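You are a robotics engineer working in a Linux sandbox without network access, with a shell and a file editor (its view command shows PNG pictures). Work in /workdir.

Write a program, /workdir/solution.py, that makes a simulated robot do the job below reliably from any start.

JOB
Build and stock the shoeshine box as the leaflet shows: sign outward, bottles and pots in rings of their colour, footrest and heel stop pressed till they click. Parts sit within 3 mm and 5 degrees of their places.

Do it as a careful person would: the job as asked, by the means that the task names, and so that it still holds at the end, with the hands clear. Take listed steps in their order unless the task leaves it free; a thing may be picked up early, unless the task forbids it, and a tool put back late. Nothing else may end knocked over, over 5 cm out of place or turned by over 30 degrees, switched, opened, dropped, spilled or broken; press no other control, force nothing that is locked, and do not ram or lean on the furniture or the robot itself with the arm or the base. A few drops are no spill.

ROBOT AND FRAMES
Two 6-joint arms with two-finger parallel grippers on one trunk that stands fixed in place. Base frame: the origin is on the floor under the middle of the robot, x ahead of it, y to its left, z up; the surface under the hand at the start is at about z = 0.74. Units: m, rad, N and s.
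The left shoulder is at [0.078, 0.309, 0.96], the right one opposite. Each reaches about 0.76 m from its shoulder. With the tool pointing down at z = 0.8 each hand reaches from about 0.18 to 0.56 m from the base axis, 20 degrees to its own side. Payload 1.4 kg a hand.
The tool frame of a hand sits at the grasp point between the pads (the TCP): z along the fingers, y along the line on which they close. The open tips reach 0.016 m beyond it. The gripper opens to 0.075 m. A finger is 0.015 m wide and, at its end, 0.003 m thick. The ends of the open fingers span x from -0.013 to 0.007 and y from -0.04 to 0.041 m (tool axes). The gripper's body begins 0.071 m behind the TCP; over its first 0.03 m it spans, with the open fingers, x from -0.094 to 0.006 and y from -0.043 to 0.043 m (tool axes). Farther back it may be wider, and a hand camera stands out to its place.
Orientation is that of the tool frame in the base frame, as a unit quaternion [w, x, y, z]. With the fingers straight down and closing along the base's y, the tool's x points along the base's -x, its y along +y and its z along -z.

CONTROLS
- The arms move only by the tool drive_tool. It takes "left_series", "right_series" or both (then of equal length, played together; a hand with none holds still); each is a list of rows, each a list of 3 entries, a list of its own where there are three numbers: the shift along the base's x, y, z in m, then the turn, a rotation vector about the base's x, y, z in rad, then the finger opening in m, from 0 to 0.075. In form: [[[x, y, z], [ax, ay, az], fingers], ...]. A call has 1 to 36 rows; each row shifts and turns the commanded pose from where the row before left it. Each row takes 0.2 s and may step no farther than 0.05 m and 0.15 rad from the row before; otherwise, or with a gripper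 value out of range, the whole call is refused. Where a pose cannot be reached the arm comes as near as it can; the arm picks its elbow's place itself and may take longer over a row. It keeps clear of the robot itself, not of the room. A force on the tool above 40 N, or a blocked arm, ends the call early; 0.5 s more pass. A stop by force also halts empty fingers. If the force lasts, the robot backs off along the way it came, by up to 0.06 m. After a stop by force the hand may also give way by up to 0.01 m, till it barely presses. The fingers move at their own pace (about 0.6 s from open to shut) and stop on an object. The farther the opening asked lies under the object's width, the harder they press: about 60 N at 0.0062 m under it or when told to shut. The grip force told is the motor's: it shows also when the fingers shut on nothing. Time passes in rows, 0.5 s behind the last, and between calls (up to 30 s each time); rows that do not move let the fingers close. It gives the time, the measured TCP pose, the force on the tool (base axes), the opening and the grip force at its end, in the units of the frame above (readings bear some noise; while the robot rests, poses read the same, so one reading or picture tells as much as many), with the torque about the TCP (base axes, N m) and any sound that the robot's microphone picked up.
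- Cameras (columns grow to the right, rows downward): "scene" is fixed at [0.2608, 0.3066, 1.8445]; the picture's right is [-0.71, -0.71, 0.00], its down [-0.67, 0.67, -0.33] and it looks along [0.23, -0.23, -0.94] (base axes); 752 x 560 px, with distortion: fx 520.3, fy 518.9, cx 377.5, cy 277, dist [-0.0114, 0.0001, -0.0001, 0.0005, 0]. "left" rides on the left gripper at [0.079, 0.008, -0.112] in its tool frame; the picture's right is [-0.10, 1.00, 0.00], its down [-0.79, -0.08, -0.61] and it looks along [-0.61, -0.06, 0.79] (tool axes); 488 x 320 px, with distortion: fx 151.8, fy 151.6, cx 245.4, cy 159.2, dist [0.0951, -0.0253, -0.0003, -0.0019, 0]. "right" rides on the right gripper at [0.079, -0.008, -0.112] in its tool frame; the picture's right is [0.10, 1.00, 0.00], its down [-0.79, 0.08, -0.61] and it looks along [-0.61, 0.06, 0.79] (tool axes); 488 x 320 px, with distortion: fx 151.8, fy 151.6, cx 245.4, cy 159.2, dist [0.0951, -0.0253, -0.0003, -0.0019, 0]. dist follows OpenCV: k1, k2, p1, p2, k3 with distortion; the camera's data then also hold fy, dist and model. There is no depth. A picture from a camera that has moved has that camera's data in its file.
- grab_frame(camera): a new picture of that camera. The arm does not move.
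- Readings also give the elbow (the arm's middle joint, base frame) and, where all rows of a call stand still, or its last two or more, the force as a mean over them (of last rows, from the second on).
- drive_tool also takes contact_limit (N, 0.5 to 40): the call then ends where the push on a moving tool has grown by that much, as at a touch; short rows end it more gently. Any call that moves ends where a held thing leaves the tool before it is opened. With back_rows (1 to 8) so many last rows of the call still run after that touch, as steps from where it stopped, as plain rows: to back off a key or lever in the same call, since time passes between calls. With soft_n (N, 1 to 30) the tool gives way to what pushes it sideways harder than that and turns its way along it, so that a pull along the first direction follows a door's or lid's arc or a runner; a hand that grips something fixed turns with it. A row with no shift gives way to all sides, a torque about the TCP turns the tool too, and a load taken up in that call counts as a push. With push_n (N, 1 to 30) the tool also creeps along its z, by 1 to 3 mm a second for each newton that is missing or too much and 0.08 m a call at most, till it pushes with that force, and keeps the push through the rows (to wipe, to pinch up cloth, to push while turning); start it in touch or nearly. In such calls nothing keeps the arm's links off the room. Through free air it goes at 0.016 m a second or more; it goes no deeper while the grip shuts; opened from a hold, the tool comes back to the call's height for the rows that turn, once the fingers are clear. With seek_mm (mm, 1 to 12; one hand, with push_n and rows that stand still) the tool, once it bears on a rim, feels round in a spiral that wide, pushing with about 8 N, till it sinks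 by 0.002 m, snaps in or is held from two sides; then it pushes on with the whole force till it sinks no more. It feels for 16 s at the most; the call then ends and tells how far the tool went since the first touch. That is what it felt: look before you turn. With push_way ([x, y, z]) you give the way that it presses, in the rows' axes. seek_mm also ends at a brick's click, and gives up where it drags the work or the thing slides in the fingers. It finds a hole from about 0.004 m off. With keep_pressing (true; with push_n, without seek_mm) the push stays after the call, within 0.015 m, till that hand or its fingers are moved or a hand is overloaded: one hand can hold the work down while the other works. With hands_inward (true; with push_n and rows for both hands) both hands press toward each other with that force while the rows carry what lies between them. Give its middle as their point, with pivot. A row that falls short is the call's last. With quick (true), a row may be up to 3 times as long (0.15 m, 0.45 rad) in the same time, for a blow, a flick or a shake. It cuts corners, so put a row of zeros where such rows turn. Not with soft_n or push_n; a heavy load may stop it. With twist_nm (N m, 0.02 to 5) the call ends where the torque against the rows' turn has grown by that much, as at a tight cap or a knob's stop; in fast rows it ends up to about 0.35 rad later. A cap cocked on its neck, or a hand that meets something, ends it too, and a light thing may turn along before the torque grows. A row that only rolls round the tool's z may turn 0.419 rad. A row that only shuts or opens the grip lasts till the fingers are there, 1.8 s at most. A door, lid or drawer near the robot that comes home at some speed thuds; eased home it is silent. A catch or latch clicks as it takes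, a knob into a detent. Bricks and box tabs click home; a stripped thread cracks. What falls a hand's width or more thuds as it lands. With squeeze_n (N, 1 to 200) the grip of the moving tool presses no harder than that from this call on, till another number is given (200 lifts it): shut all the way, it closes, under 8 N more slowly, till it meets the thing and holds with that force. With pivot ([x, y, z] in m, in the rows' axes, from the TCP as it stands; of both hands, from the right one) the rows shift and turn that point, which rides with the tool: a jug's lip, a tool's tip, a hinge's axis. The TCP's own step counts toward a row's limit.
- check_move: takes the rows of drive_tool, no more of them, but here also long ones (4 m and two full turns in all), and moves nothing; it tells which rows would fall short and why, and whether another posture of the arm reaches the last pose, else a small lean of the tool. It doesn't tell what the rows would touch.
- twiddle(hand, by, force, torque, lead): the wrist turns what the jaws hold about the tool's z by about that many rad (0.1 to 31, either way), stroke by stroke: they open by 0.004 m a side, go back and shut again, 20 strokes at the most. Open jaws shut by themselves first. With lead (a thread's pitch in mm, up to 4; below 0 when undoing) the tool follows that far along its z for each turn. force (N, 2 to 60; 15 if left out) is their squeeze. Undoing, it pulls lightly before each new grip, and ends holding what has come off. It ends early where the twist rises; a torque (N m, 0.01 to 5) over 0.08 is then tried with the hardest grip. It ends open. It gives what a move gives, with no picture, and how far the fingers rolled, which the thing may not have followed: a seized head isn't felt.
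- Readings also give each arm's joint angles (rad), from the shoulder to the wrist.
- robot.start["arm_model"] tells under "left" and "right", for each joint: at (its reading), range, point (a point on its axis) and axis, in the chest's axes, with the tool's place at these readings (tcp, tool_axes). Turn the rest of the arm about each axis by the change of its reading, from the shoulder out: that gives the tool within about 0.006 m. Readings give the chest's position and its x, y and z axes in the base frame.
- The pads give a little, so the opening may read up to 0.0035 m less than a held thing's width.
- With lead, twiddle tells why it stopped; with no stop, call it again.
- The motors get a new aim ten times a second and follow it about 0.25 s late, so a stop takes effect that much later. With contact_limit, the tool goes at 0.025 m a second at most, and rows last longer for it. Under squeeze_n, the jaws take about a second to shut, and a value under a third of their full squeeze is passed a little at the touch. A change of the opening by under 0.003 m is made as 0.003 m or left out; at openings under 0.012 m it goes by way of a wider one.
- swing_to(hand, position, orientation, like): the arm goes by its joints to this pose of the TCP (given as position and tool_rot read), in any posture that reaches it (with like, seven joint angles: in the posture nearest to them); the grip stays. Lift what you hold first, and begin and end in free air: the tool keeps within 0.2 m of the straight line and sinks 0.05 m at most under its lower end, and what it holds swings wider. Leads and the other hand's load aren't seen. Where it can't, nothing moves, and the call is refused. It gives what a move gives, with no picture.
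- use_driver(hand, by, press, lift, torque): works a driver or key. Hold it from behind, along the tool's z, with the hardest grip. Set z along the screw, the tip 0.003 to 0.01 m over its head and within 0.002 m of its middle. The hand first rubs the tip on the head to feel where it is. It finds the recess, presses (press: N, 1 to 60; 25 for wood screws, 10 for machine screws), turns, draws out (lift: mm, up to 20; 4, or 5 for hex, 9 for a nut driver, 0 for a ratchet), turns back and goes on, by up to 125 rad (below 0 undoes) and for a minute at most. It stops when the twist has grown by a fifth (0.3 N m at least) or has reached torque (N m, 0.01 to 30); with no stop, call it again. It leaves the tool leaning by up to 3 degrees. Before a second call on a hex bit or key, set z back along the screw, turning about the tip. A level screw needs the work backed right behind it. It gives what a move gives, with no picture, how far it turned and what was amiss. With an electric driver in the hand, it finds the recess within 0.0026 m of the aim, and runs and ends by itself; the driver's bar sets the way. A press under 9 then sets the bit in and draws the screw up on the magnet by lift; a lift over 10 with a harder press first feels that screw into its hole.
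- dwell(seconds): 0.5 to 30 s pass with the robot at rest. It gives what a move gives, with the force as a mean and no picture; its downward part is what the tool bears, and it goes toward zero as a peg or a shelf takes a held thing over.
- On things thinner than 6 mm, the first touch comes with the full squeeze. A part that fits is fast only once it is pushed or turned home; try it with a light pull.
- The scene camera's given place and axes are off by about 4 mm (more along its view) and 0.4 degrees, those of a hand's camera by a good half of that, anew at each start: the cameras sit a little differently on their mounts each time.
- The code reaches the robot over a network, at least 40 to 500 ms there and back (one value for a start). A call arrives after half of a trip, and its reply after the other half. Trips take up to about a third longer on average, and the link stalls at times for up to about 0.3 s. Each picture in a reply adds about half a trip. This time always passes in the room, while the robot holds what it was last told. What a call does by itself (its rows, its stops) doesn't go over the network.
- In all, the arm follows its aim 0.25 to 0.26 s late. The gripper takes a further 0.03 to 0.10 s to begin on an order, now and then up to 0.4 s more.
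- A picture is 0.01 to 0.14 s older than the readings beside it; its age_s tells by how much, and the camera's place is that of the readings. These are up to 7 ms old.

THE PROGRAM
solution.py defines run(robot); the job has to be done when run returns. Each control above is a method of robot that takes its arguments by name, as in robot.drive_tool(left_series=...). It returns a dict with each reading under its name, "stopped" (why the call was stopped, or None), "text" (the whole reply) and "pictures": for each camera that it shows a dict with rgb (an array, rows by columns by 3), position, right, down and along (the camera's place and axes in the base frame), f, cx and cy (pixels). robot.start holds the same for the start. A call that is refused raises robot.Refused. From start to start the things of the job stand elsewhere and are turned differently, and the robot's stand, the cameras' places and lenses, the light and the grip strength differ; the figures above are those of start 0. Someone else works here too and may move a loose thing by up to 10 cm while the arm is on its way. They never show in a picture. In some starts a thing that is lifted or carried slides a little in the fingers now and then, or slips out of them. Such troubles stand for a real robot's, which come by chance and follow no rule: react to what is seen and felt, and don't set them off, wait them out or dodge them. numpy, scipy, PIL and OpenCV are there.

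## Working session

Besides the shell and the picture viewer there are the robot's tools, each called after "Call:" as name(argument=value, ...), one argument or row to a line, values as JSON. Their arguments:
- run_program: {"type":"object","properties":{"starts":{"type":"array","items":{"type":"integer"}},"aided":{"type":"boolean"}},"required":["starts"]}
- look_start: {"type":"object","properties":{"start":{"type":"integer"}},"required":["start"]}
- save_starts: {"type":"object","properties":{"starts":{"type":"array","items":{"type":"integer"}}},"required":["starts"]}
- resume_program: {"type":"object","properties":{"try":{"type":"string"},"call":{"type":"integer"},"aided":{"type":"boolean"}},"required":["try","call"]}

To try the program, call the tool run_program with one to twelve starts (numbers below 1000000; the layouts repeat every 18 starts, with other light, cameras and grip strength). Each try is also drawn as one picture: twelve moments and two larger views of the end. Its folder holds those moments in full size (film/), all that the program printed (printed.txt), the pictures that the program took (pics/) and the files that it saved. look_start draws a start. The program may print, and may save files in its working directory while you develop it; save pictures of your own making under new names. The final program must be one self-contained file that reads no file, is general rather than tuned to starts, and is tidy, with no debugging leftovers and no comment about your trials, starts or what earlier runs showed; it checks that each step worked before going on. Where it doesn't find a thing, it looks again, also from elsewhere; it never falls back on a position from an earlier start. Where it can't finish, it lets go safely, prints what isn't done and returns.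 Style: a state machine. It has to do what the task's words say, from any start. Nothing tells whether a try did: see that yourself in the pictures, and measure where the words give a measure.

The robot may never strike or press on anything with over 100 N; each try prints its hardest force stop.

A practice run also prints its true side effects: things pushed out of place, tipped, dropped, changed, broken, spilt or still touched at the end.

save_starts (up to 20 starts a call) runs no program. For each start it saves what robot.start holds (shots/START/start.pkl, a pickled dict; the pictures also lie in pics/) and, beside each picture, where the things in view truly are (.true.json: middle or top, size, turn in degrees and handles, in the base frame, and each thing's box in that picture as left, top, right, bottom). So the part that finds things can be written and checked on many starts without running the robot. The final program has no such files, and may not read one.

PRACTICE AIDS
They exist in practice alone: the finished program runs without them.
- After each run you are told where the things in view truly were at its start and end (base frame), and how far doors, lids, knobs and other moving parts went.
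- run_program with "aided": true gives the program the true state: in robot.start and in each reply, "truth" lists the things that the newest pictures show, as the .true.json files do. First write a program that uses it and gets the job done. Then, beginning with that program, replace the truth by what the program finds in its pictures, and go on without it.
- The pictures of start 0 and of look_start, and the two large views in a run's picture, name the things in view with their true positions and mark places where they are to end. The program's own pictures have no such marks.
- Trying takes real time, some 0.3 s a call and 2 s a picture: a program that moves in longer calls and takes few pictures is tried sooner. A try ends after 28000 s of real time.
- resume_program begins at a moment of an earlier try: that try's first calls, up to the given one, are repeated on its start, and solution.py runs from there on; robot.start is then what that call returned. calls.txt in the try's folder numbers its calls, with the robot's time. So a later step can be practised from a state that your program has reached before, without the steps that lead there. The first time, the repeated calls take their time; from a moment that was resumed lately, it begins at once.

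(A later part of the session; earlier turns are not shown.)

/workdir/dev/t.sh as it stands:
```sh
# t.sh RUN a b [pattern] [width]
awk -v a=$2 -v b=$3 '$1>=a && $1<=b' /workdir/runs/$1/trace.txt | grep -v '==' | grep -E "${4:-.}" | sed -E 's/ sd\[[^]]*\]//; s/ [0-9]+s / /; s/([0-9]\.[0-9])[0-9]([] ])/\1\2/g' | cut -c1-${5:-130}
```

Call:
run_program(
  starts=[5,41,36,37,38,39,40,42,49,51,52,53],
  aided=true,
)

```text
start 5: the program ran to its end; ended at 1342 s after 452 calls; force stops 0; side effects: none; picture: runs/032_start5/film.png
truly, at the start (base frame, m): box frame middle [0.486, 0.185, 0.811], turned -84.0 degrees; sign panel middle [0.555, 0.485, 0.765], turned -90.0 degrees; long panel middle [0.635, 0.485, 0.765], turned -90.0 degrees; end panel middle [0.595, 0.56, 0.765], turned -90.0 degrees; end panel middle [0.595, 0.41, 0.765], turned -90.0 degrees; brown dye bottle middle [0.488, -0.174, 0.787], turned -83.0 degrees; black dye bottle middle [0.629, 0.023, 0.787], turned 47.0 degrees; white dye bottle middle [0.577, 0.007, 0.787], turned 90.0 degrees; round dauber middle [0.379, -0.026, 0.788], turned 107.0 degrees; round dauber middle [0.505, 0.006, 0.788], turned -64.0 degrees; black cream pot middle [0.652, -0.249, 0.777], turned 15.0 degrees; red cream pot middle [0.425, -0.172, 0.777], turned 134.0 degrees; brown cream pot middle [0.419, -0.244, 0.777], turned 156.0 degrees; well deck middle [0.405, 0.485, 0.76], turned -90.0 degrees; buffing brush middle [0.524, -0.109, 0.755], turned -8.0 degrees; pillar middle [0.316, -0.006, 0.775], turned -107.0 degrees
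truly, at the end (base frame, m): box frame middle [0.514, 0.002, 0.811], turned -82.0 degrees; sign panel middle [0.444, -0.008, 0.773], turned -82.0 degrees; long panel middle [0.583, 0.011, 0.773], turned 98.0 degrees; end panel middle [0.496, 0.119, 0.773], turned 8.0 degrees; brown dye bottle middle [0.485, -0.182, 0.787], turned -80.0 degrees; black dye bottle middle [0.629, 0.023, 0.787], turned 47.0 degrees; white dye bottle middle [0.594, -0.135, 0.787], turned 41.0 degrees; round dauber middle [0.379, -0.026, 0.788], turned 107.0 degrees; black cream pot middle [0.652, -0.249, 0.777], turned 15.0 degrees; red cream pot middle [0.425, -0.172, 0.777], turned 134.0 degrees; brown cream pot middle [0.419, -0.244, 0.777], turned 156.0 degrees; well deck middle [0.371, 0.207, 0.78], turned -70.0 degrees; buffing brush middle [0.528, -0.172, 0.755], turned -30.0 degrees; pillar middle [0.316, -0.006, 0.775], turned -107.0 degrees; footrest middle [0.333, 0.178, 0.749], turned -84.0 degrees; heel stop middle [0.324, -0.114, 0.748], turned 30.0 degrees
Not done: deck, red pot, black pot, brown pot, brown bottle, black bottle, white bottle, dauber 1, dauber 2, brush, pillar 1, pillar 2, footrest, heel stop (the frame was not found).
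calls 452 real 2627 cpu 721

start 41: the program ran to its end; ended at 1330 s after 728 calls; force stops 0; side effects: none; picture: runs/032_start41/film.png
truly, at the start (base frame, m): box frame middle [0.486, 0.185, 0.811], turned -84.0 degrees; sign panel middle [0.555, 0.485, 0.765], turned -90.0 degrees; long panel middle [0.635, 0.485, 0.765], turned -90.0 degrees; end panel middle [0.595, 0.56, 0.765], turned -90.0 degrees; end panel middle [0.595, 0.41, 0.765], turned -90.0 degrees; brown dye bottle middle [0.488, -0.174, 0.787], turned -83.0 degrees; black dye bottle middle [0.629, 0.023, 0.787], turned 47.0 degrees; white dye bottle middle [0.577, 0.007, 0.787], turned 90.0 degrees; round dauber middle [0.379, -0.026, 0.788], turned 107.0 degrees; round dauber middle [0.505, 0.006, 0.788], turned -64.0 degrees; black cream pot middle [0.652, -0.249, 0.777], turned 15.0 degrees; red cream pot middle [0.425, -0.172, 0.777], turned 134.0 degrees; brown cream pot middle [0.419, -0.244, 0.777], turned 156.0 degrees; well deck middle [0.405, 0.485, 0.76], turned -90.0 degrees; buffing brush middle [0.524, -0.109, 0.755], turned -8.0 degrees; pillar middle [0.316, -0.005, 0.775], turned -107.0 degrees
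truly, at the end (base frame, m): box frame middle [0.486, 0.186, 0.811], turned -84.0 degrees; sign panel middle [0.416, 0.179, 0.773], turned -84.0 degrees; end panel middle [0.498, 0.068, 0.773], turned -174.0 degrees; end panel middle [0.473, 0.303, 0.773], turned 6.0 degrees; brown dye bottle middle [0.431, 0.264, 0.799], turned -65.0 degrees; black dye bottle middle [0.436, 0.218, 0.799], turned 63.0 degrees; white dye bottle middle [0.441, 0.172, 0.799], turned 112.0 degrees; round dauber middle [0.445, 0.128, 0.8], turned 128.0 degrees; round dauber middle [0.449, 0.09, 0.8], turned -68.0 degrees; black cream pot middle [0.522, 0.252, 0.789], turned 114.0 degrees; red cream pot middle [0.528, 0.191, 0.789], turned -176.0 degrees; brown cream pot middle [0.534, 0.13, 0.789], turned 178.0 degrees; well deck middle [0.485, 0.186, 0.798], turned -84.0 degrees; buffing brush middle [0.485, 0.186, 0.812], turned -85.0 degrees; pillar middle [0.477, 0.27, 0.837], turned -85.0 degrees; pillar middle [0.494, 0.1, 0.837], turned 124.0 degrees
The box is built and stocked.
calls 728 real 2311 cpu 294

start 36: the program ran to its end; ended at 1589 s after 803 calls; force stops 0; side effects: none; picture: runs/032_start36/film.png
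truly, at the start (base frame, m): box frame middle [0.447, 0.077, 0.811], turned -91.0 degrees; sign panel middle [0.505, 0.385, 0.765], turned -90.0 degrees; long panel middle [0.585, 0.385, 0.765], turned -90.0 degrees; end panel middle [0.545, 0.46, 0.765], turned -90.0 degrees; end panel middle [0.545, 0.31, 0.765], turned -90.0 degrees; brown dye bottle middle [0.271, -0.144, 0.787], turned 157.0 degrees; black dye bottle middle [0.331, -0.167, 0.787], turned -107.0 degrees; white dye bottle middle [0.302, -0.08, 0.787], turned -134.0 degrees; round dauber middle [0.652, -0.294, 0.788], turned -134.0 degrees; round dauber middle [0.704, -0.097, 0.788], turned -81.0 degrees; black cream pot middle [0.392, -0.232, 0.777], turned -29.0 degrees; red cream pot middle [0.473, -0.27, 0.777], turned 34.0 degrees; brown cream pot middle [0.537, -0.399, 0.777], turned 5.0 degrees; well deck middle [0.355, 0.385, 0.76], turned -90.0 degrees; buffing brush middle [0.293, -0.266, 0.755], turned -131.0 degrees; pillar middle [0.594, -0.008, 0.775], turned -72.0 degrees
truly, at the end (base frame, m): box frame middle [0.447, 0.058, 0.811], turned -93.0 degrees; sign panel middle [0.376, 0.062, 0.773], turned -93.0 degrees; end panel middle [0.44, -0.059, 0.773], turned 176.0 degrees; end panel middle [0.453, 0.176, 0.773], turned 176.0 degrees; brown dye bottle middle [0.406, 0.143, 0.799], turned 126.0 degrees; black dye bottle middle [0.402, 0.097, 0.799], turned -134.0 degrees; white dye bottle middle [0.4, 0.051, 0.799], turned -156.0 degrees; round dauber middle [0.398, 0.006, 0.8], turned -126.0 degrees; round dauber middle [0.395, -0.032, 0.8], turned -97.0 degrees; black cream pot middle [0.493, 0.117, 0.789], turned 27.0 degrees; red cream pot middle [0.49, 0.056,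 0.789], turned 54.0 degrees; brown cream pot middle [0.487, -0.006, 0.789], turned 59.0 degrees; well deck middle [0.446, 0.058, 0.798], turned -93.0 degrees; buffing brush middle [0.446, 0.057, 0.812], turned -93.0 degrees; pillar middle [0.441, -0.027, 0.837], turned -50.0 degrees; pillar middle [0.453, 0.143, 0.837], turned -139.0 degrees
The box is built and stocked.
calls 803 real 2617 cpu 276

start 37: the program ran to its end; ended at 1954 s after 932 calls; force stops 0; side effects: none; picture: runs/032_start37/film.png
truly, at the start (base frame, m): box frame middle [0.393, 0.065, 0.811], turned -89.0 degrees; sign panel middle [0.455, 0.385, 0.765], turned -90.0 degrees; long panel middle [0.535, 0.385, 0.765], turned -90.0 degrees; end panel middle [0.495, 0.46, 0.765], turned -90.0 degrees; end panel middle [0.495, 0.31, 0.765], turned -90.0 degrees; brown dye bottle middle [0.282, -0.4, 0.787], turned -58.0 degrees; black dye bottle middle [0.36, -0.351, 0.787], turned 110.0 degrees; white dye bottle middle [0.285, -0.22, 0.787], turned 39.0 degrees; round dauber middle [0.553, -0.026, 0.788], turned 133.0 degrees; round dauber middle [0.512, -0.112, 0.788], turned 156.0 degrees; black cream pot middle [0.543, 0.086, 0.777], turned 22.0 degrees; red cream pot middle [0.49, -0.194, 0.777], turned 101.0 degrees; brown cream pot middle [0.406, -0.164, 0.777], turned -91.0 degrees; well deck middle [0.305, 0.385, 0.76], turned -90.0 degrees; buffing brush middle [0.517, -0.375, 0.755], turned 171.0 degrees; pillar middle [0.34, -0.293, 0.775], turned -98.0 degrees
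truly, at the end (base frame, m): box frame middle [0.392, 0.064, 0.811], turned -88.0 degrees; sign panel middle [0.322, 0.063, 0.773], turned -89.0 degrees; end panel middle [0.396, -0.054, 0.773], turned -178.0 degrees; brown dye bottle middle [0.345, 0.144, 0.799], turned -28.0 degrees; black dye bottle middle [0.346, 0.098, 0.799], turned -166.0 degrees; white dye bottle middle [0.345, 0.052, 0.799], turned 103.0 degrees; round dauber middle [0.347, -0.03, 0.8], turned 179.0 degrees; round dauber middle [0.347, 0.007, 0.8], turned -138.0 degrees; black cream pot middle [0.434, 0.127, 0.789], turned -16.0 degrees; red cream pot middle [0.435, 0.065, 0.789], turned 133.0 degrees; brown cream pot middle [0.436, 0.002, 0.789], turned -51.0 degrees; well deck middle [0.392, 0.064, 0.798], turned -88.0 degrees; buffing brush middle [0.391, 0.063, 0.812], turned -89.0 degrees; pillar middle [0.39, 0.15, 0.837], turned -110.0 degrees; pillar middle [0.394, -0.021, 0.837], turned 47.0 degrees; footrest middle [0.393, 0.063, 0.881], turned -89.0 degrees
The box is built and stocked.
calls 932 real 3184 cpu 342

start 38: the program ran to its end; ended at 1410 s after 568 calls; force stops 0; side effects: none; picture: runs/032_start38/film.png
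truly, at the start (base frame, m): box frame middle [0.456, 0.15, 0.811], turned -92.0 degrees; sign panel middle [0.505, 0.485, 0.765], turned -90.0 degrees; long panel middle [0.585, 0.485, 0.765], turned -90.0 degrees; end panel middle [0.545, 0.56, 0.765], turned -90.0 degrees; end panel middle [0.545, 0.41, 0.765], turned -90.0 degrees; brown dye bottle middle [0.253, -0.146, 0.787], turned 98.0 degrees; black dye bottle middle [0.484, -0.125, 0.787], turned -121.0 degrees; white dye bottle middle [0.315, -0.105, 0.787], turned 24.0 degrees; round dauber middle [0.281, -0.007, 0.788], turned -26.0 degrees; round dauber middle [0.377, -0.031, 0.788], turned 121.0 degrees; black cream pot middle [0.597, 0.298, 0.777], turned -81.0 degrees; red cream pot middle [0.415, -0.103, 0.777], turned 144.0 degrees; brown cream pot middle [0.637, -0.196, 0.777], turned 170.0 degrees; well deck middle [0.355, 0.485, 0.76], turned -90.0 degrees; buffing brush middle [0.289, -0.307, 0.755], turned 82.0 degrees; pillar middle [0.623, 0.16, 0.775], turned 55.0 degrees
truly, at the end (base frame, m): box frame middle [0.457, 0.15, 0.811], turned -92.0 degrees; long panel middle [0.526, 0.148, 0.773], turned 88.0 degrees; end panel middle [0.452, 0.032, 0.773], turned 178.0 degrees; end panel middle [0.461, 0.268, 0.773], turned -2.0 degrees; brown dye bottle middle [0.253, -0.146, 0.787], turned 98.0 degrees; black dye bottle middle [0.484, -0.125, 0.787], turned -121.0 degrees; white dye bottle middle [0.315, -0.105, 0.787], turned 24.0 degrees; round dauber middle [0.281, -0.007, 0.788], turned -26.0 degrees; round dauber middle [0.377, -0.031, 0.788], turned 121.0 degrees; black cream pot middle [0.597, 0.298, 0.777], turned -81.0 degrees; red cream pot middle [0.415, -0.103,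 0.777], turned 144.0 degrees; brown cream pot middle [0.637, -0.196, 0.777], turned 170.0 degrees; well deck middle [0.37, 0.15, 0.795], turned -92.0 degrees; buffing brush middle [0.289, -0.307, 0.755], turned 82.0 degrees; pillar middle [0.623, 0.16, 0.775], turned 55.0 degrees; pillar middle [0.488, -0.025, 0.775], turned -101.0 degrees
Not done: deck, red pot, black pot, brown pot, brown bottle, black bottle, white bottle, dauber 1, dauber 2, brush, pillar 1, pillar 2, footrest, heel stop (the deck was not found).
calls 568 real 2535 cpu 501

start 39: the program ran to its end; ended at 1916 s after 1078 calls; force stops 0; side effects: none; picture: runs/032_start39/film.png
truly, at the start (base frame, m): box frame middle [0.441, 0.058, 0.811], turned -88.0 degrees; sign panel middle [0.505, 0.385, 0.765], turned -90.0 degrees; long panel middle [0.585, 0.385, 0.765], turned -90.0 degrees; end panel middle [0.545, 0.46, 0.765], turned -90.0 degrees; end panel middle [0.545, 0.31, 0.765], turned -90.0 degrees; brown dye bottle middle [0.271, -0.212, 0.787], turned 166.0 degrees; black dye bottle middle [0.264, -0.316, 0.787], turned -80.0 degrees; white dye bottle middle [0.484, -0.263, 0.787], turned 19.0 degrees; round dauber middle [0.529, -0.123, 0.788], turned -137.0 degrees; round dauber middle [0.309, -0.141, 0.788], turned 25.0 degrees; black cream pot middle [0.332, -0.299, 0.777], turned -93.0 degrees; red cream pot middle [0.646, -0.196, 0.777], turned 150.0 degrees; brown cream pot middle [0.619, -0.039, 0.777], turned 103.0 degrees; well deck middle [0.355, 0.385, 0.76], turned -90.0 degrees; buffing brush middle [0.393, -0.233, 0.755], turned 83.0 degrees; pillar middle [0.785, -0.134, 0.775], turned 57.0 degrees
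truly, at the end (base frame, m): box frame middle [0.41, 0.033, 0.811], turned -83.0 degrees; sign panel middle [0.34, 0.024, 0.773], turned -83.0 degrees; end panel middle [0.423, -0.084, 0.773], turned -173.0 degrees; end panel middle [0.396, 0.15, 0.773], turned -174.0 degrees; brown dye bottle middle [0.355, 0.111, 0.799], turned -123.0 degrees; black dye bottle middle [0.36, 0.063, 0.799], turned -44.0 degrees; white dye bottle middle [0.364, 0.019, 0.799], turned 107.0 degrees; round dauber middle [0.374, -0.064, 0.8], turned -131.0 degrees; round dauber middle [0.369, -0.025, 0.8], turned 36.0 degrees; black cream pot middle [0.445, 0.099, 0.789], turned 69.0 degrees; red cream pot middle [0.453, 0.039, 0.789], turned 160.0 degrees; brown cream pot middle [0.46, -0.022, 0.789], turned 50.0 degrees; well deck middle [0.409, 0.034, 0.798], turned -83.0 degrees; buffing brush middle [0.408, 0.032, 0.812], turned 96.0 degrees; pillar middle [0.419, -0.051, 0.837], turned 76.0 degrees; pillar middle [0.4, 0.118, 0.837], turned -155.0 degrees
The box is built and stocked.
calls 1078 real 3185 cpu 372

start 40: the program ran to its end; ended at 1399 s after 755 calls; force stops 0; side effects: none; picture: runs/032_start40/film.png
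truly, at the start (base frame, m): box frame middle [0.495, 0.078, 0.811], turned -95.0 degrees; sign panel middle [0.505, 0.385, 0.765], turned -90.0 degrees; long panel middle [0.585, 0.385, 0.765], turned -90.0 degrees; end panel middle [0.545, 0.46, 0.765], turned -90.0 degrees; end panel middle [0.545, 0.31, 0.765], turned -90.0 degrees; brown dye bottle middle [0.338, -0.212, 0.787], turned 97.0 degrees; black dye bottle middle [0.322, -0.267, 0.787], turned -154.0 degrees; white dye bottle middle [0.281, -0.167, 0.787], turned 153.0 degrees; round dauber middle [0.584, -0.357, 0.788], turned -3.0 degrees; round dauber middle [0.387, -0.228, 0.788], turned -110.0 degrees; black cream pot middle [0.602, -0.201, 0.777], turned -130.0 degrees; red cream pot middle [0.503, -0.124, 0.777], turned 114.0 degrees; brown cream pot middle [0.53, -0.4, 0.777], turned 173.0 degrees; well deck middle [0.355, 0.385, 0.76], turned -90.0 degrees; buffing brush middle [0.418, -0.345, 0.755], turned -6.0 degrees; pillar middle [0.635, 0.244, 0.775], turned -20.0 degrees
truly, at the end (base frame, m): box frame middle [0.496, 0.079, 0.811], turned -95.0 degrees; sign panel middle [0.426, 0.086, 0.773], turned -96.0 degrees; end panel middle [0.485, -0.038, 0.773], turned 175.0 degrees; brown dye bottle middle [0.456, 0.165, 0.799], turned 133.0 degrees; black dye bottle middle [0.453, 0.119, 0.799], turned -113.0 degrees; white dye bottle middle [0.448, 0.073, 0.799], turned 174.0 degrees; round dauber middle [0.44, -0.009, 0.8], turned 81.0 degrees; round dauber middle [0.445, 0.029, 0.8], turned -55.0 degrees; black cream pot middle [0.544, 0.136, 0.789], turned -91.0 degrees; red cream pot middle [0.539, 0.075, 0.789], turned 137.0 degrees; brown cream pot middle [0.533, 0.013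, 0.789], turned -151.0 degrees; well deck middle [0.495, 0.078, 0.798], turned -95.0 degrees; buffing brush middle [0.495, 0.079, 0.812], turned 84.0 degrees; pillar middle [0.504, 0.164, 0.837], turned -7.0 degrees; pillar middle [0.487, -0.006, 0.837], turned 71.0 degrees; footrest middle [0.496, 0.077, 0.881], turned -96.0 degrees
The box is built and stocked.
calls 755 real 2272 cpu 261

start 42: the program ran to its end; ended at 1257 s after 497 calls; force stops 0; side effects: none; picture: runs/032_start42/film.png
truly, at the start (base frame, m): box frame middle [0.447, 0.137, 0.811], turned -89.0 degrees; sign panel middle [0.505, 0.435, 0.765], turned -90.0 degrees; long panel middle [0.585, 0.435, 0.765], turned -90.0 degrees; end panel middle [0.545, 0.51, 0.765], turned -90.0 degrees; end panel middle [0.545, 0.36, 0.765], turned -90.0 degrees; brown dye bottle middle [0.317, -0.144, 0.787], turned -80.0 degrees; black dye bottle middle [0.451, -0.329, 0.787], turned -51.0 degrees; white dye bottle middle [0.45, -0.188, 0.787], turned -10.0 degrees; round dauber middle [0.53, -0.065, 0.788], turned 33.0 degrees; round dauber middle [0.636, -0.176, 0.788], turned 82.0 degrees; black cream pot middle [0.55, -0.319, 0.777], turned 178.0 degrees; red cream pot middle [0.585, 0.094, 0.777], turned -11.0 degrees; brown cream pot middle [0.633, -0.029, 0.777], turned -7.0 degrees; well deck middle [0.355, 0.435, 0.76], turned -90.0 degrees; buffing brush middle [0.334, -0.281, 0.755], turned -164.0 degrees; pillar middle [0.286, -0.051, 0.775], turned -20.0 degrees
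truly, at the end (base frame, m): box frame middle [0.462, -0.073, 0.811], turned -98.0 degrees; sign panel middle [0.392, -0.062, 0.773], turned -98.0 degrees; long panel middle [0.531, -0.082, 0.773], turned 82.0 degrees; end panel middle [0.446, -0.189, 0.773], turned 172.0 degrees; end panel middle [0.478, 0.044, 0.773], turned -8.0 degrees; brown dye bottle middle [0.317, -0.144, 0.787], turned -80.0 degrees; black dye bottle middle [0.451, -0.329, 0.787], turned -51.0 degrees; white dye bottle middle [0.447, -0.219, 0.787], turned -19.0 degrees; round dauber middle [0.513, -0.226, 0.788], turned 26.0 degrees; round dauber middle [0.636, -0.176, 0.788], turned 82.0 degrees; black cream pot middle [0.55, -0.319, 0.777], turned 178.0 degrees; red cream pot middle [0.585, 0.094, 0.777], turned -11.0 degrees; brown cream pot middle [0.633, -0.029, 0.777], turned -7.0 degrees; well deck middle [0.45, 0.151, 0.776], turned -89.0 degrees; buffing brush middle [0.334, -0.281, 0.755], turned -164.0 degrees; pillar middle [0.286, -0.051, 0.775], turned -20.0 degrees
Not done: deck, red pot, black pot, brown pot, brown bottle, black bottle, white bottle, dauber 1, dauber 2, brush, pillar 1, pillar 2, footrest, heel stop (the frame was not found).
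calls 497 real 2520 cpu 601

start 49: the program ran to its end; ended at 1391 s after 717 calls; force stops 0; side effects: none; picture: runs/032_start49/film.png
truly, at the start (base frame, m): box frame middle [0.447, 0.017, 0.811], turned 89.0 degrees; sign panel middle [0.505, 0.335, 0.765], turned -90.0 degrees; long panel middle [0.585, 0.335, 0.765], turned -90.0 degrees; end panel middle [0.545, 0.41, 0.765], turned -90.0 degrees; end panel middle [0.545, 0.26, 0.765], turned -90.0 degrees; brown dye bottle middle [0.547, -0.266, 0.787], turned -89.0 degrees; black dye bottle middle [0.507, -0.16, 0.787], turned -57.0 degrees; white dye bottle middle [0.434, -0.31, 0.787], turned 112.0 degrees; round dauber middle [0.386, -0.158, 0.788], turned -81.0 degrees; round dauber middle [0.356, -0.327, 0.788], turned -80.0 degrees; black cream pot middle [0.59, -0.135, 0.777], turned -133.0 degrees; red cream pot middle [0.562, -0.395, 0.777], turned 177.0 degrees; brown cream pot middle [0.481, -0.247, 0.777], turned -33.0 degrees; well deck middle [0.355, 0.335, 0.76], turned -90.0 degrees; buffing brush middle [0.415, -0.458, 0.755], turned 60.0 degrees; pillar middle [0.361, -0.236, 0.775], turned -43.0 degrees
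truly, at the end (base frame, m): box frame middle [0.447, 0.017, 0.811], turned 89.0 degrees; long panel middle [0.377, 0.018, 0.773], turned -91.0 degrees; end panel middle [0.445, -0.102, 0.773], turned -1.0 degrees; end panel middle [0.448, 0.135, 0.773], turned -1.0 degrees; brown dye bottle middle [0.492, -0.066, 0.799], turned -58.0 degrees; black dye bottle middle [0.491, -0.02, 0.799], turned -48.0 degrees; white dye bottle middle [0.493, 0.028, 0.799], turned 173.0 degrees; round dauber middle [0.493, 0.071, 0.8], turned -19.0 degrees; round dauber middle [0.494, 0.109, 0.8], turned 22.0 degrees; black cream pot middle [0.402, -0.044, 0.789], turned -165.0 degrees; red cream pot middle [0.402, 0.018, 0.789], turned -121.0 degrees; brown cream pot middle [0.404, 0.08, 0.789], turned -8.0 degrees; well deck middle [0.447, 0.017, 0.798], turned 89.0 degrees; buffing brush middle [0.448, 0.018, 0.812], turned 89.0 degrees; pillar middle [0.446, -0.068, 0.837], turned -14.0 degrees; pillar middle [0.448, 0.101, 0.837], turned 126.0 degrees
The box is built and stocked.
calls 717 real 2217 cpu 258

start 51: the program ran to its end; ended at 1464 s after 753 calls; force stops 0; side effects: none; picture: runs/032_start51/film.png
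truly, at the start (base frame, m): box frame middle [0.554, 0.016, 0.811], turned 86.0 degrees; sign panel middle [0.505, 0.335, 0.765], turned -90.0 degrees; long panel middle [0.585, 0.335, 0.765], turned -90.0 degrees; end panel middle [0.545, 0.41, 0.765], turned -90.0 degrees; end panel middle [0.545, 0.26, 0.765], turned -90.0 degrees; brown dye bottle middle [0.299, -0.418, 0.787], turned 17.0 degrees; black dye bottle middle [0.257, -0.153, 0.787], turned 31.0 degrees; white dye bottle middle [0.428, -0.353, 0.787], turned -83.0 degrees; round dauber middle [0.394, -0.175, 0.788], turned -26.0 degrees; round dauber middle [0.224, 0.044, 0.788], turned -127.0 degrees; black cream pot middle [0.446, -0.46, 0.777], turned 47.0 degrees; red cream pot middle [0.672, -0.247, 0.777], turned -87.0 degrees; brown cream pot middle [0.3, -0.062, 0.777], turned 120.0 degrees; well deck middle [0.355, 0.335, 0.76], turned -90.0 degrees; buffing brush middle [0.344, -0.325, 0.755], turned -20.0 degrees; pillar middle [0.489, -0.157, 0.775], turned 177.0 degrees
truly, at the end (base frame, m): box frame middle [0.51, 0.014, 0.811], turned 96.0 degrees; long panel middle [0.44, 0.007, 0.773], turned 96.0 degrees; end panel middle [0.497, 0.131, 0.773], turned -174.0 degrees; brown dye bottle middle [0.562, -0.064, 0.799], turned 38.0 degrees; black dye bottle middle [0.558, -0.017, 0.799], turned 63.0 degrees; white dye bottle middle [0.554, 0.028, 0.799], turned -49.0 degrees; round dauber middle [0.549, 0.073, 0.8], turned -7.0 degrees; round dauber middle [0.544, 0.111, 0.8], turned -86.0 degrees; black cream pot middle [0.471, -0.052, 0.789], turned -153.0 degrees; red cream pot middle [0.465, 0.008, 0.789], turned -63.0 degrees; brown cream pot middle [0.459, 0.072, 0.789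], turned -132.0 degrees; well deck middle [0.509, 0.014, 0.798], turned 96.0 degrees; buffing brush middle [0.51, 0.014, 0.812], turned -85.0 degrees; pillar middle [0.501, 0.098, 0.837], turned 111.0 degrees; footrest middle [0.51, 0.015, 0.881], turned 96.0 degrees; heel stop middle [0.514, -0.026, 0.892], turned -84.0 degrees
The box is built and stocked.
calls 753 real 2444 cpu 289

start 52: the program ran to its end; ended at 1524 s after 748 calls; force stops 0; side effects: none; picture: runs/032_start52/film.png
truly, at the start (base frame, m): box frame middle [0.423, -0.02, 0.811], turned 99.0 degrees; sign panel middle [0.455, 0.285, 0.765], turned -90.0 degrees; long panel middle [0.535, 0.285, 0.765], turned -90.0 degrees; end panel middle [0.495, 0.36, 0.765], turned -90.0 degrees; end panel middle [0.495, 0.21, 0.765], turned -90.0 degrees; brown dye bottle middle [0.267, -0.269, 0.787], turned -2.0 degrees; black dye bottle middle [0.275, -0.366, 0.787], turned -32.0 degrees; white dye bottle middle [0.572, -0.273, 0.787], turned -37.0 degrees; round dauber middle [0.439, -0.32, 0.788], turned -106.0 degrees; round dauber middle [0.667, -0.386, 0.788], turned 156.0 degrees; black cream pot middle [0.388, -0.266, 0.777], turned 7.0 degrees; red cream pot middle [0.422, -0.485, 0.777], turned 64.0 degrees; brown cream pot middle [0.413, -0.405, 0.777], turned -6.0 degrees; well deck middle [0.305, 0.285, 0.76], turned -90.0 degrees; buffing brush middle [0.342, -0.359, 0.755], turned -92.0 degrees; pillar middle [0.453, -0.22, 0.775], turned 177.0 degrees
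truly, at the end (base frame, m): box frame middle [0.423, -0.019, 0.811], turned 99.0 degrees; long panel middle [0.354, -0.029, 0.773], turned -81.0 degrees; end panel middle [0.405, 0.097, 0.773], turned -171.0 degrees; end panel middle [0.441, -0.136, 0.773], turned -171.0 degrees; brown dye bottle middle [0.481, -0.094, 0.799], turned -7.0 degrees; black dye bottle middle [0.474, -0.049, 0.799], turned 20.0 degrees; white dye bottle middle [0.468, -0.003, 0.799], turned 21.0 degrees; round dauber middle [0.462, 0.041, 0.8], turned -65.0 degrees; round dauber middle [0.455, 0.076, 0.8], turned -94.0 degrees; black cream pot middle [0.388, -0.088, 0.789], turned 148.0 degrees; red cream pot middle [0.38, -0.026, 0.789], turned 135.0 degrees; brown cream pot middle [0.371, 0.035, 0.789], turned 38.0 degrees; well deck middle [0.423, -0.02, 0.798], turned 98.0 degrees; buffing brush middle [0.423, -0.021, 0.812], turned 100.0 degrees; pillar middle [0.436, -0.104, 0.837], turned 125.0 degrees; pillar middle [0.41, 0.064, 0.837], turned 160.0 degrees
The box is built and stocked.
calls 748 real 2538 cpu 281

start 53: the program ran to its end; ended at 1449 s after 727 calls; force stops 0; side effects: none; picture: runs/032_start53/film.png
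truly, at the start (base frame, m): box frame middle [0.39, 0.105, 0.811], turned -94.0 degrees; sign panel middle [0.455, 0.435, 0.765], turned -90.0 degrees; long panel middle [0.535, 0.435, 0.765], turned -90.0 degrees; end panel middle [0.495, 0.51, 0.765], turned -90.0 degrees; end panel middle [0.495, 0.36, 0.765], turned -90.0 degrees; brown dye bottle middle [0.303, -0.07, 0.787], turned 20.0 degrees; black dye bottle middle [0.529, -0.132, 0.787], turned -167.0 degrees; white dye bottle middle [0.293, -0.13, 0.787], turned 27.0 degrees; round dauber middle [0.531, 0.069, 0.788], turned 143.0 degrees; round dauber middle [0.362, -0.202, 0.788], turned -18.0 degrees; black cream pot middle [0.612, -0.143, 0.777], turned -87.0 degrees; red cream pot middle [0.557, 0.174, 0.777], turned 69.0 degrees; brown cream pot middle [0.299, -0.216, 0.777], turned -42.0 degrees; well deck middle [0.305, 0.435, 0.76], turned -90.0 degrees; buffing brush middle [0.421, -0.288, 0.755], turned 0.0 degrees; pillar middle [0.424, -0.369, 0.775], turned -145.0 degrees
truly, at the end (base frame, m): box frame middle [0.39, 0.105, 0.811], turned -94.0 degrees; sign panel middle [0.32, 0.111, 0.773], turned -94.0 degrees; end panel middle [0.382, -0.012, 0.773], turned 176.0 degrees; end panel middle [0.397, 0.223, 0.773], turned 176.0 degrees; brown dye bottle middle [0.349, 0.19, 0.799], turned 103.0 degrees; black dye bottle middle [0.346, 0.143, 0.799], turned -142.0 degrees; white dye bottle middle [0.343, 0.098, 0.799], turned 91.0 degrees; round dauber middle [0.337, 0.016, 0.8], turned 96.0 degrees; round dauber middle [0.339, 0.056, 0.8], turned 40.0 degrees; black cream pot middle [0.438, 0.165, 0.789], turned -6.0 degrees; red cream pot middle [0.433, 0.103, 0.789], turned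 49.0 degrees; brown cream pot middle [0.43, 0.04, 0.789], turned -16.0 degrees; well deck middle [0.389, 0.106, 0.798], turned -94.0 degrees; buffing brush middle [0.389, 0.104, 0.812], turned 86.0 degrees; pillar middle [0.384, 0.021, 0.837], turned -108.0 degrees; pillar middle [0.395, 0.191, 0.837], turned -158.0 degrees
The box is built and stocked.
calls 727 real 2427 cpu 258
```

```bash
cd /workdir/dev; export OMP_NUM_THREADS=1 OPENBLAS_NUM_THREADS=1; python sm.py -s 032 | cut -c1-230
```

```text
## 032_start36 801 1579s The box is built and stocked. | calls 803 real 2617 cpu 276
24 sign panel: L(1,-10d) W aaa e6 e7 s19 s2 s2 W c3.8/2 
73 sign panel: R(0,10d) s14 s14 s15 s14 W aaaa e5 e1 e1 aaa e6 e6 s23 s3 s-0 c1.1/1 
611 brush: R(2,30d) W aa e6 s-2 c2.4/1 
698 footrest: L(6,-0d) W aaaaa e6 s4 P14 P22! c0.9/0 
743 heel stop: Rrelay(11,90d) s5 s1 
764 heel stop: R(1,55d) W aa e5 s2 P14 P22 P30! W c1.5/1 W W FINISH@801
## 032_start37 931 1949s The box is built and stocked. | calls 932 real 3184 cpu 342
149 end panel 1: L(5,50d) W aaa e7 e0 e0 aa e6 e1 e1 aa e8 e1 e1 aaaa e6 e0 e0 aa e7 e1 e1 aa e8 e1 e1 aa e7 e1 e1 aaa e7 e1 e1 aa e7 e1 e1 aa e7 e1 e1 aaaa e8 e1 e1 aa e6 e0 e0 aa e8 e1 e1 SET_ASIDE@371 s2 
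647 dauber 1: R(0,10d) W aaa e9 s33 s-0 s-1 c1.9/3 t5 
835 footrest: L(2,10d) W aaaa e7 s3 P14 P22! c1.3/0 
869 heel stop: Rrelay(11,95d) <874 right hand out of reach, approached as far as the arm can: r> <875 the right arm fell short> 
876 heel stop: Rrelay(11,90d) s3 s1 
894 heel stop: R(1,55d) W aaa e6 s2 P14 P22 P30! c1.1/1 W W FINISH@931
## 032_start38 568 1410s Not done: deck, red pot, black pot, brown pot, brown bottle, black bottle, white bottle, dauber 1, dauber 2, brush, pillar 1, pillar 2, footrest, heel stop (the deck was not found). | calls 568 real 2535 c
151 end panel 1: L(4,50d) W aa e6 e-2 e-2 aaa e5 e-2 e-2 aaa e5 e-2 e-2 aa e7 e-2 e-2 aa e5 e-2 e-2 aaa e7 e-2 e-2 aaa e5 e-2 e-2 aa e6 e-2 e-2 aa e7 e-2 e-2 aa e6 e-2 e-2 aa e6 e-2 e-2 aa e7 e-1 e-2 aa e5 e-2 e-2 SET_ASIDE@367 s3
424 deck: L(3,5d) W aaaa e-2 aaaaa e-2 aaaaa <484 left hand out of reach, approached as far as the arm can: ro> <485 the left arm fell short> SET_ASIDE@487 <489 left hand out of reach, approached as far as the arm can: ro> <490 th
495 deck: L(1,15d) FIND@499 FIND@522 FIND@545 FINISH@568
## 032_start39 1076 1906s The box is built and stocked. | calls 1078 real 3185 cpu 372
24 sign panel: L(1,-10d) W a <38 the sign panel is far off its way> SET_ASIDE@42 s8 s8 s7 s10 s8 s8 s10 s10 s10 s9 s10 s10 s10 s9 s7 s8 s9 FIND@107 
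109 sign panel: L(0,-0d) W aa e7 e9 s14 s3 s0 W c17.4/12 
153 sign panel: R(0,-0d) FIND@158 
159 sign panel: R(1,20d) W aaaaa e-3 e-3 aa e-3 e-3 aa e-2 e-2 aaaa e-2 e-2 aaa e7 e6 s27 s3 s-0 c0.8/1 
275 long panel: L(1,10d) W aaa e7 e-5 e17 aaa e7 e2 e1 aaa e5 e7 s21 s4 s0 c0.9/1 
710 dauber 1: R(0,10d) W aa e8 s34 s33 s34 s4 s1 W c2.4/2 t2 
918 footrest: L(9,50d) W aaaaa e2 aaaaa e1 aaa e1 aaaa e8 s2 P14 P22! c0.6/0 
1006 heel stop: Rrelay(11,90d) s4 s1 
1029 heel stop: R(2,55d) W aaaaa e8 s1 P14 P22 P30! c1.2/1 W W FINISH@1076
## 032_start40 754 1390s The box is built and stocked. | calls 755 real 2272 cpu 261
24 sign panel: L(1,-10d) W aaa e6 e7 s20 s5 s1 c1.1/1 FIND@71 
130 end panel 2: L(6,50d) W aaa e6 e9 s18 s3 s0 c1.1/1 FIND@169 
437 dauber 2: R(0,20d) W aaaa e6 s34 s2 s1 W c2.7/2 t2 
649 footrest: L(1,20d) FIND@653 
654 footrest: L(1,30d) W aaa e2 aaaa e2 aaaa e6 s4 P14 P22! c1.0/0 
714 heel stop: R(2,55d) W aa e4 s2 P14 P22 P30! c0.9/0 W W FINISH@754
## 032_start41 726 1320s The box is built and stocked. | calls 728 real 2311 cpu 294
24 heel stop: Lrelay(15,120d) s2 s1 
280 black pot: Rrelay(11,30d) s3 s1 
625 footrest: L(1,10d) W aaaaa e5 s2 P14 P22! c1.1/0 
664 heel stop: L(4,65d) W aa e7 s2 P14 P22 c2.3/2 
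697 heel stop: L(1,-15d) s1 P14 P22 P30! c0.5/2 W W FINISH@726
## 032_start42 496 1248s Not done: deck, red pot, black pot, brown pot, brown bottle, black bottle, white bottle, dauber 1, dauber 2, brush, pillar 1, pillar 2, footrest, heel stop (the frame was not found). | calls 497 real 2520 
66 long panel: L(3,20d) W aa e8 e0 e1 aa e6 e1 e8 s17 s3 s1 c0.8/1 
201 deck: L(1,10d) W aaaaa e-1 aaa e-1 aaaaa e-1 aa e-1 aaa e-1 aaaa e-2 aa e-1 aaaaa e-3 aaa e-2 aa e-1 aa e-1 SET_ASIDE@361 FIND@363 FIND@386 FIND@409 
432 pillar 2: Lrelay(12,30d) s3 s0 
450 deck: L(2,35d) FIND@453 
455 deck: L(2,40d) FIND@458 
460 deck: L(2,45d) FIND@463 
465 deck: L(3,35d) FIND@468 
470 deck: L(3,40d) FIND@473 
475 deck: L(3,45d) FIND@478 
480 deck: L(4,35d) FIND@483 
485 deck: L(4,40d) FIND@488 
490 deck: R(4,35d) FIND@494 FINISH@496
## 032_start49 715 1381s The box is built and stocked. | calls 717 real 2217 cpu 258
24 heel stop: Lrelay(13,159d) s2 s1 
128 end panel 1: Lrelay(11,20d) s-0 
356 brown bottle: R(0,20d) aa e5 s34 s5 s-1 W c2.5/1 
627 footrest: Rrelay(10,-10d) s3 s1 
644 footrest: L(1,20d) W aaa e6 s3 P14 P22! c0.8/0 
678 heel stop: L(2,55d) W aaa e7 s1 P14 P22 P30! c0.9/3 W W FINISH@715
## 032_start5 451 1334s Not done: deck, red pot, black pot, brown pot, brown bottle, black bottle, white bottle, dauber 1, dauber 2, brush, pillar 1, pillar 2, footrest, heel stop (the frame was not found). | calls 452 real 2627 c
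24 heel stop: Lrelay(15,120d) s1 s1 
189 deck: L(2,10d) W <200 right hand out of reach, approached as far as the arm can: r> <201 the right arm fell short> W aaaa e-2 aa e-3 aaaa e-2 aa e-3 aa <259 left hand out of reach, approached as far as the arm can: ro> <260 th
402 deck: L(1,35d) FIND@405 
408 deck: L(2,40d) FIND@411 
413 deck: L(2,35d) FIND@416 
418 deck: L(3,40d) FIND@421 
424 deck: L(3,35d) FIND@427 
430 deck: L(4,45d) FIND@433 
435 deck: L(3,45d) FIND@438 FIND@440 
445 deck: R(4,35d) FIND@449 FINISH@451
## 032_start51 752 1459s The box is built and stocked. | calls 753 real 2444 cpu 289
24 frame: Rrelay(0,-0d) <37 note drag [-2.3 -2.3] 1.84> <39 note drag [0.04 -0.55] -0.25> 
42 footrest: Lrelay(13,-10d) s2 s2 
149 end panel 2: Lrelay(13,-0d) s5 s-0 
410 black bottle: R(1,30d) aa e8 s24 s-0 s-0 c1.6/1 FIND@432 
648 footrest: L(2,40d) W aa e2 aaa e7 s3 P14 P22! c1.6/0 
690 heel stop: Rrelay(12,120d) s5 s1 
711 heel stop: R(2,55d) W aa e8 s1 P14 P22! c1.0/1 W W FINISH@752
## 032_start52 746 1514s The box is built and stocked. | calls 748 real 2538 cpu 281
116 end panel 2: Lrelay(11,10d) s0 
631 footrest: R(3,-10d) W aaa e4 s3 P14 P22 P30! c1.3/0 
666 heel stop: R(10,-50d) <674 the heel stop is not between the fingers> FIND@675 
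688 heel stop: Rrelay(11,-90d) s0 
704 heel stop: R(2,-45d) W aa e6 s1 P14 P22! c1.3/3 W W FINISH@746
## 032_start53 726 1444s The box is built and stocked. | calls 727 real 2427 cpu 258
572 pillar 1: R(1,20d) aaaaa e2 W aaa e2 aa e6 s60 s20 s5 s0 c0.8/0 
634 footrest: L(2,10d) W aaaa e5 s2 P14 P22! c1.0/0 
671 heel stop: Rrelay(11,85d) s3 s2 
690 heel stop: R(1,55d) W aa e6 s1 P14 P22! c0.7/2 W W FINISH@726
```

```bash
cd /workdir/dev; ./t.sh 032_start42 201 262 "" 170 | grep -v "==" | head -48; echo ...; ./t.sh 032_start42 345 366 "" 170 | tail -22
```

```text
201 check [0.8 -0.4 -0.0] [-0.3 0.0 0.2] fit 0.9 err[-0.3 -0.6 0.0] tilt 0
201 hop left True 1.4 deck [4.3 -3.8 9.9] 10.00
207 grasp off [0.2 -0.2 -0.0] [-0.1 -0.2 0.2]
208 gap 56.3 59.05
209 carry cost 0.45
211    view left deck moved 0.95/0.96/0.56, block moved 0.59/0.62/0.45
211 watch right deck [0.9 0.2 0.0 -0.8 0.4 0.4] 1.44
213    view right sign panel 0.00/0.01/0.53
213 align [0.6 -16.9 -4.8] [-12.1 -0.8 -0.7] 33.0 fit 0.92
215    view right sign panel 0.00/0.01/0.53
216    view left black pot moved 0.59/0.59/0.57
216 align [2.8 -16.5 4.1] [-4.0 -0.8 -1.3] 31.2 fit 0.95
218    view right sign panel 0.00/0.01/0.53
219 align [1.3 -12.2 2.9] [-2.8 -0.5 -0.9] 22.8 fit 0.95
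221    view right sign panel 0.00/0.01/0.53
222 align [1.1 -11.8 2.5] [-2.9 -0.4 -0.9] 22.2 fit 0.95
224    view right sign panel 0.00/0.01/0.52
225 align [-2.8 9.8 -1.2] [1.0 0.8 0.9] 18.7 fit 0.95
227    view right sign panel 0.00/0.01/0.52
230    view right deck moved 0.93/0.94/0.49, sign panel 0.00/0.01/0.53
231 entered -1.0 fit 0.95
233    view right sign panel 0.00/0.01/0.53
234 align [3.7 4.1 -4.3] [2.7 -0.4 0.5] 11.1 fit 0.95
236    view right sign panel 0.00/0.01/0.53
237 align [0.9 1.2 -1.2] [0.2 0.1 0.0] 2.8 fit 0.95
239    view right sign panel 0.00/0.01/0.53
240 align [0.2 0.0 -0.9] [-0.1 0.3 -0.0] 0.8 fit 0.96
242    view right deck moved 0.94/0.94/0.49, sign panel 0.00/0.01/0.52
243 entered -1.4 fit 0.97
245    view right sign panel 0.00/0.01/0.52
246 align [1.8 1.9 -5.0] [3.2 -0.1 -0.1] 6.8 fit 0.96
248    view right sign panel 0.00/0.01/0.53
249 align [-0.5 1.3 -0.7] [0.0 -0.0 0.0] 2.4 fit 0.96
251    view right sign panel 0.00/0.01/0.52
252 align [0.9 -0.8 0.8] [-0.5 -0.2 0.0] 2.1 fit 0.95
254    view right sign panel 0.00/0.01/0.52
255 align [0.9 0.8 0.2] [-0.1 -0.3 0.0] 2.3 fit 0.96
257    view right sign panel 0.00/0.01/0.52
258 align [0.3 -0.0 0.2] [-0.4 -0.0 0.0] 0.7 fit 0.97
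260    view right deck moved 0.93/0.94/0.50, sign panel 0.00/0.01/0.52
261 entered -0.8 fit 0.96
...
345 align [-0.0 0.1 -0.1] [-0.0 0.0 0.2] 0.9 fit 0.96
347    view right deck moved 0.90/0.97/0.48, sign panel 0.00/0.01/0.51
348 entered -1.2 fit 0.97
351    view right frame 0.14/0.14/0.53, sign panel 0.06/0.02/0.83, long panel 0.15/0.09/0.53, end panel 1 0.15/0.20/0.84, white bottle moved 0.79/0.81/1.00, pillar 2 0.45
352 align [5.3 2.2 -1.0] [1.2 -1.1 0.1] 10.7 fit 0.96
354    view right frame 0.12/0.14/0.53, sign panel 0.00/0.02/0.83, long panel 0.16/0.09/0.50, end panel 1 0.15/0.18/0.84, pillar 2 0.43/0.61/0.98, heel stop 0.46/0.05/0.9
355 align [0.4 -0.7 -0.3] [-0.0 -0.1 -0.0] 1.6 fit 0.97
357    view right frame 0.13/0.14/0.50, deck moved 0.78/0.96/0.63, sign panel 0.05/0.02/0.83, end panel 1 0.18/0.17/0.84, heel stop 0.48/0.06/0.99
358 entered -1.0 fit 0.96
360    view right frame 0.13/0.14/0.52, sign panel 0.00/0.02/0.83, long panel 0.19/0.08/0.53, end panel 1 0.13/0.17/0.84, pillar 2 0.43/0.60/0.98, heel stop 0.53/0.11/0.8
364    view left frame 0.21/0.09/0.64, sign panel 0.26/0.00/0.82, long panel 0.24/0.00/0.74, end panel 1 0.22/0.00/0.86, end panel 2 0.09/0.00/0.54, dauber 1 0.04/0.13/0.
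364 found heel stop [1.0 0.9] [0.4 -0.2 0.7] 0.00
365    view right frame 0.37/0.16/0.58, sign panel 0.36/0.28/0.83, long panel 0.34/0.00/0.74, end panel 1 0.16/0.14/0.84, end panel 2 0.45/0.00/0.76, pillar 2 0.43/0.62/0
366    view None frame 0.27/0.10/0.61, sign panel 0.40/0.28/0.85, long panel 0.40/0.00/0.77, end panel 1 0.10/0.00/0.78, end panel 2 0.19/0.00/0.85, white bottle 0.42/0.4
```

```bash
cd /workdir/dev; export OMP_NUM_THREADS=1 OPENBLAS_NUM_THREADS=1; python ov.py 032_start42 1.5 - 211 213 239 240 242 243;  ./t.sh 032_start38 424 470 "" 150 | grep -v "==" | head -22; ./t.sh 032_start5 189 230 "" 150 | grep -v "==" | head -24
```

```text
(1440, 1464, 3)
424 check [-1.4 0.7 0.8] [0.2 1.6 0.0] fit 0.9 err[1.1 -0.5 -0.9] tilt 0
424 hop left True 2.9 deck [5.8 -3.7 10.0] 5.00
429 grasp off [0.8 -0.0 -0.0] [-0.3 -0.2 -0.1]
430 gap 57.2 59.05
431 carry cost 3.10
433    view left deck moved 0.92/0.95/0.59
433 watch right deck [1.2 0.2 0.5 -1.7 -0.1 -0.1] 1.26
435 align [7.0 3.3 0.0] [2.4 3.5 0.4] 15.0 fit 0.8 err[-0.3 -0.5 0.9] tilt 5
438 align [-1.3 1.2 -2.3] [0.0 1.0 -0.0] 2.5 fit 0.9 err[-0.8 -0.6 0.3] tilt 2
441 align [-1.1 0.7 -2.2] [-0.1 1.2 -0.0] 1.9 fit 0.9 err[-1.0 -1.1 0.2] tilt 2
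444 align [0.3 -0.0 -0.8] [-0.2 0.9 -0.0] 1.4 fit 0.9 err[-0.4 -0.4 0.8] tilt 2
447 entered -2.3 fit 0.9 err[-0.4 -1.3 1.0] tilt 1
449    view right end panel 2 0.66/0.19/0.54
450 align [4.5 -1.8 -3.8] [0.0 0.8 -0.0] 10.2 fit 0.9 err[-1.1 -1.0 0.8] tilt 2
453 align [4.0 -1.4 0.4] [-0.0 0.3 -0.0] 7.5 fit 0.9 err[-0.7 -1.6 0.6] tilt 1
456 align [3.8 -1.5 0.3] [-0.0 0.4 -0.0] 7.3 fit 0.9 err[-1.5 -0.4 0.7] tilt 1
459 align [4.1 -1.9 1.3] [-0.0 0.4 -0.0] 7.8 fit 0.9 err[-0.8 -1.0 0.7] tilt 1
462 align [7.3 -3.0 4.0] [-0.1 -0.2 -0.0] 13.0 fit 0.9 err[-0.9 -0.9 0.9] tilt 1
468 entered -2.2 fit 0.9 err[0.0 0.1 0.6] tilt 1
189 check [0.2 0.0 -0.0] [-0.8 0.0 -0.3] fit 0.8 err[0.1 -0.8 0.0] tilt 0
189 hop left True 2.0 deck [4.3 -3.8 9.9] 10.00
195 grasp off [1.2 0.1 -0.8] [0.0 -0.2 -0.2]
196 gap 56.3 59.05
197 carry cost 0.59
199    view left deck moved 0.94/0.96/0.53, block 0.30/0.00/0.86
199 watch right deck [1.1 0.3 0.0 -1.2 0.1 0.1] 1.42
200    text right hand out of reach, approached as far as the arm can: row 17 (row 17: the arm would meet the other arm; short by 0.039 m and 0.087 ra
201 mishap the right arm fell short
203 carry cost 0.41
205 watch right deck [1.0 0.2 0.1 -1.3 0.1 0.1] 1.52
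207    view right end panel 2 0.16/0.00/0.68
207 align [1.4 -1.4 -3.5] [-1.1 -0.9 -0.1] 5.1 fit 0.91
209    view right end panel 2 0.16/0.00/0.67
210 align [-1.0 0.9 1.4] [-0.5 0.1 -0.0] 3.0 fit 0.96
212    view right end panel 2 0.16/0.00/0.68
213 align [0.3 -0.7 -2.0] [-0.0 -0.3 -0.0] 2.0 fit 0.95
215    view right end panel 2 0.16/0.00/0.67
216 align [-0.4 0.2 2.1] [0.1 -0.1 -0.0] 1.6 fit 0.96
218    view right deck moved 0.88/0.94/0.66, end panel 2 0.13/0.00/0.64
219 entered -2.2 fit 0.95
221    view right long panel 0.12/0.00/0.53, end panel 2 0.16/0.00/0.68
222 align [1.3 0.1 -2.7] [2.9 -0.7 0.0] 4.9 fit 0.95
224    view right end panel 2 0.16/0.00/0.68
```

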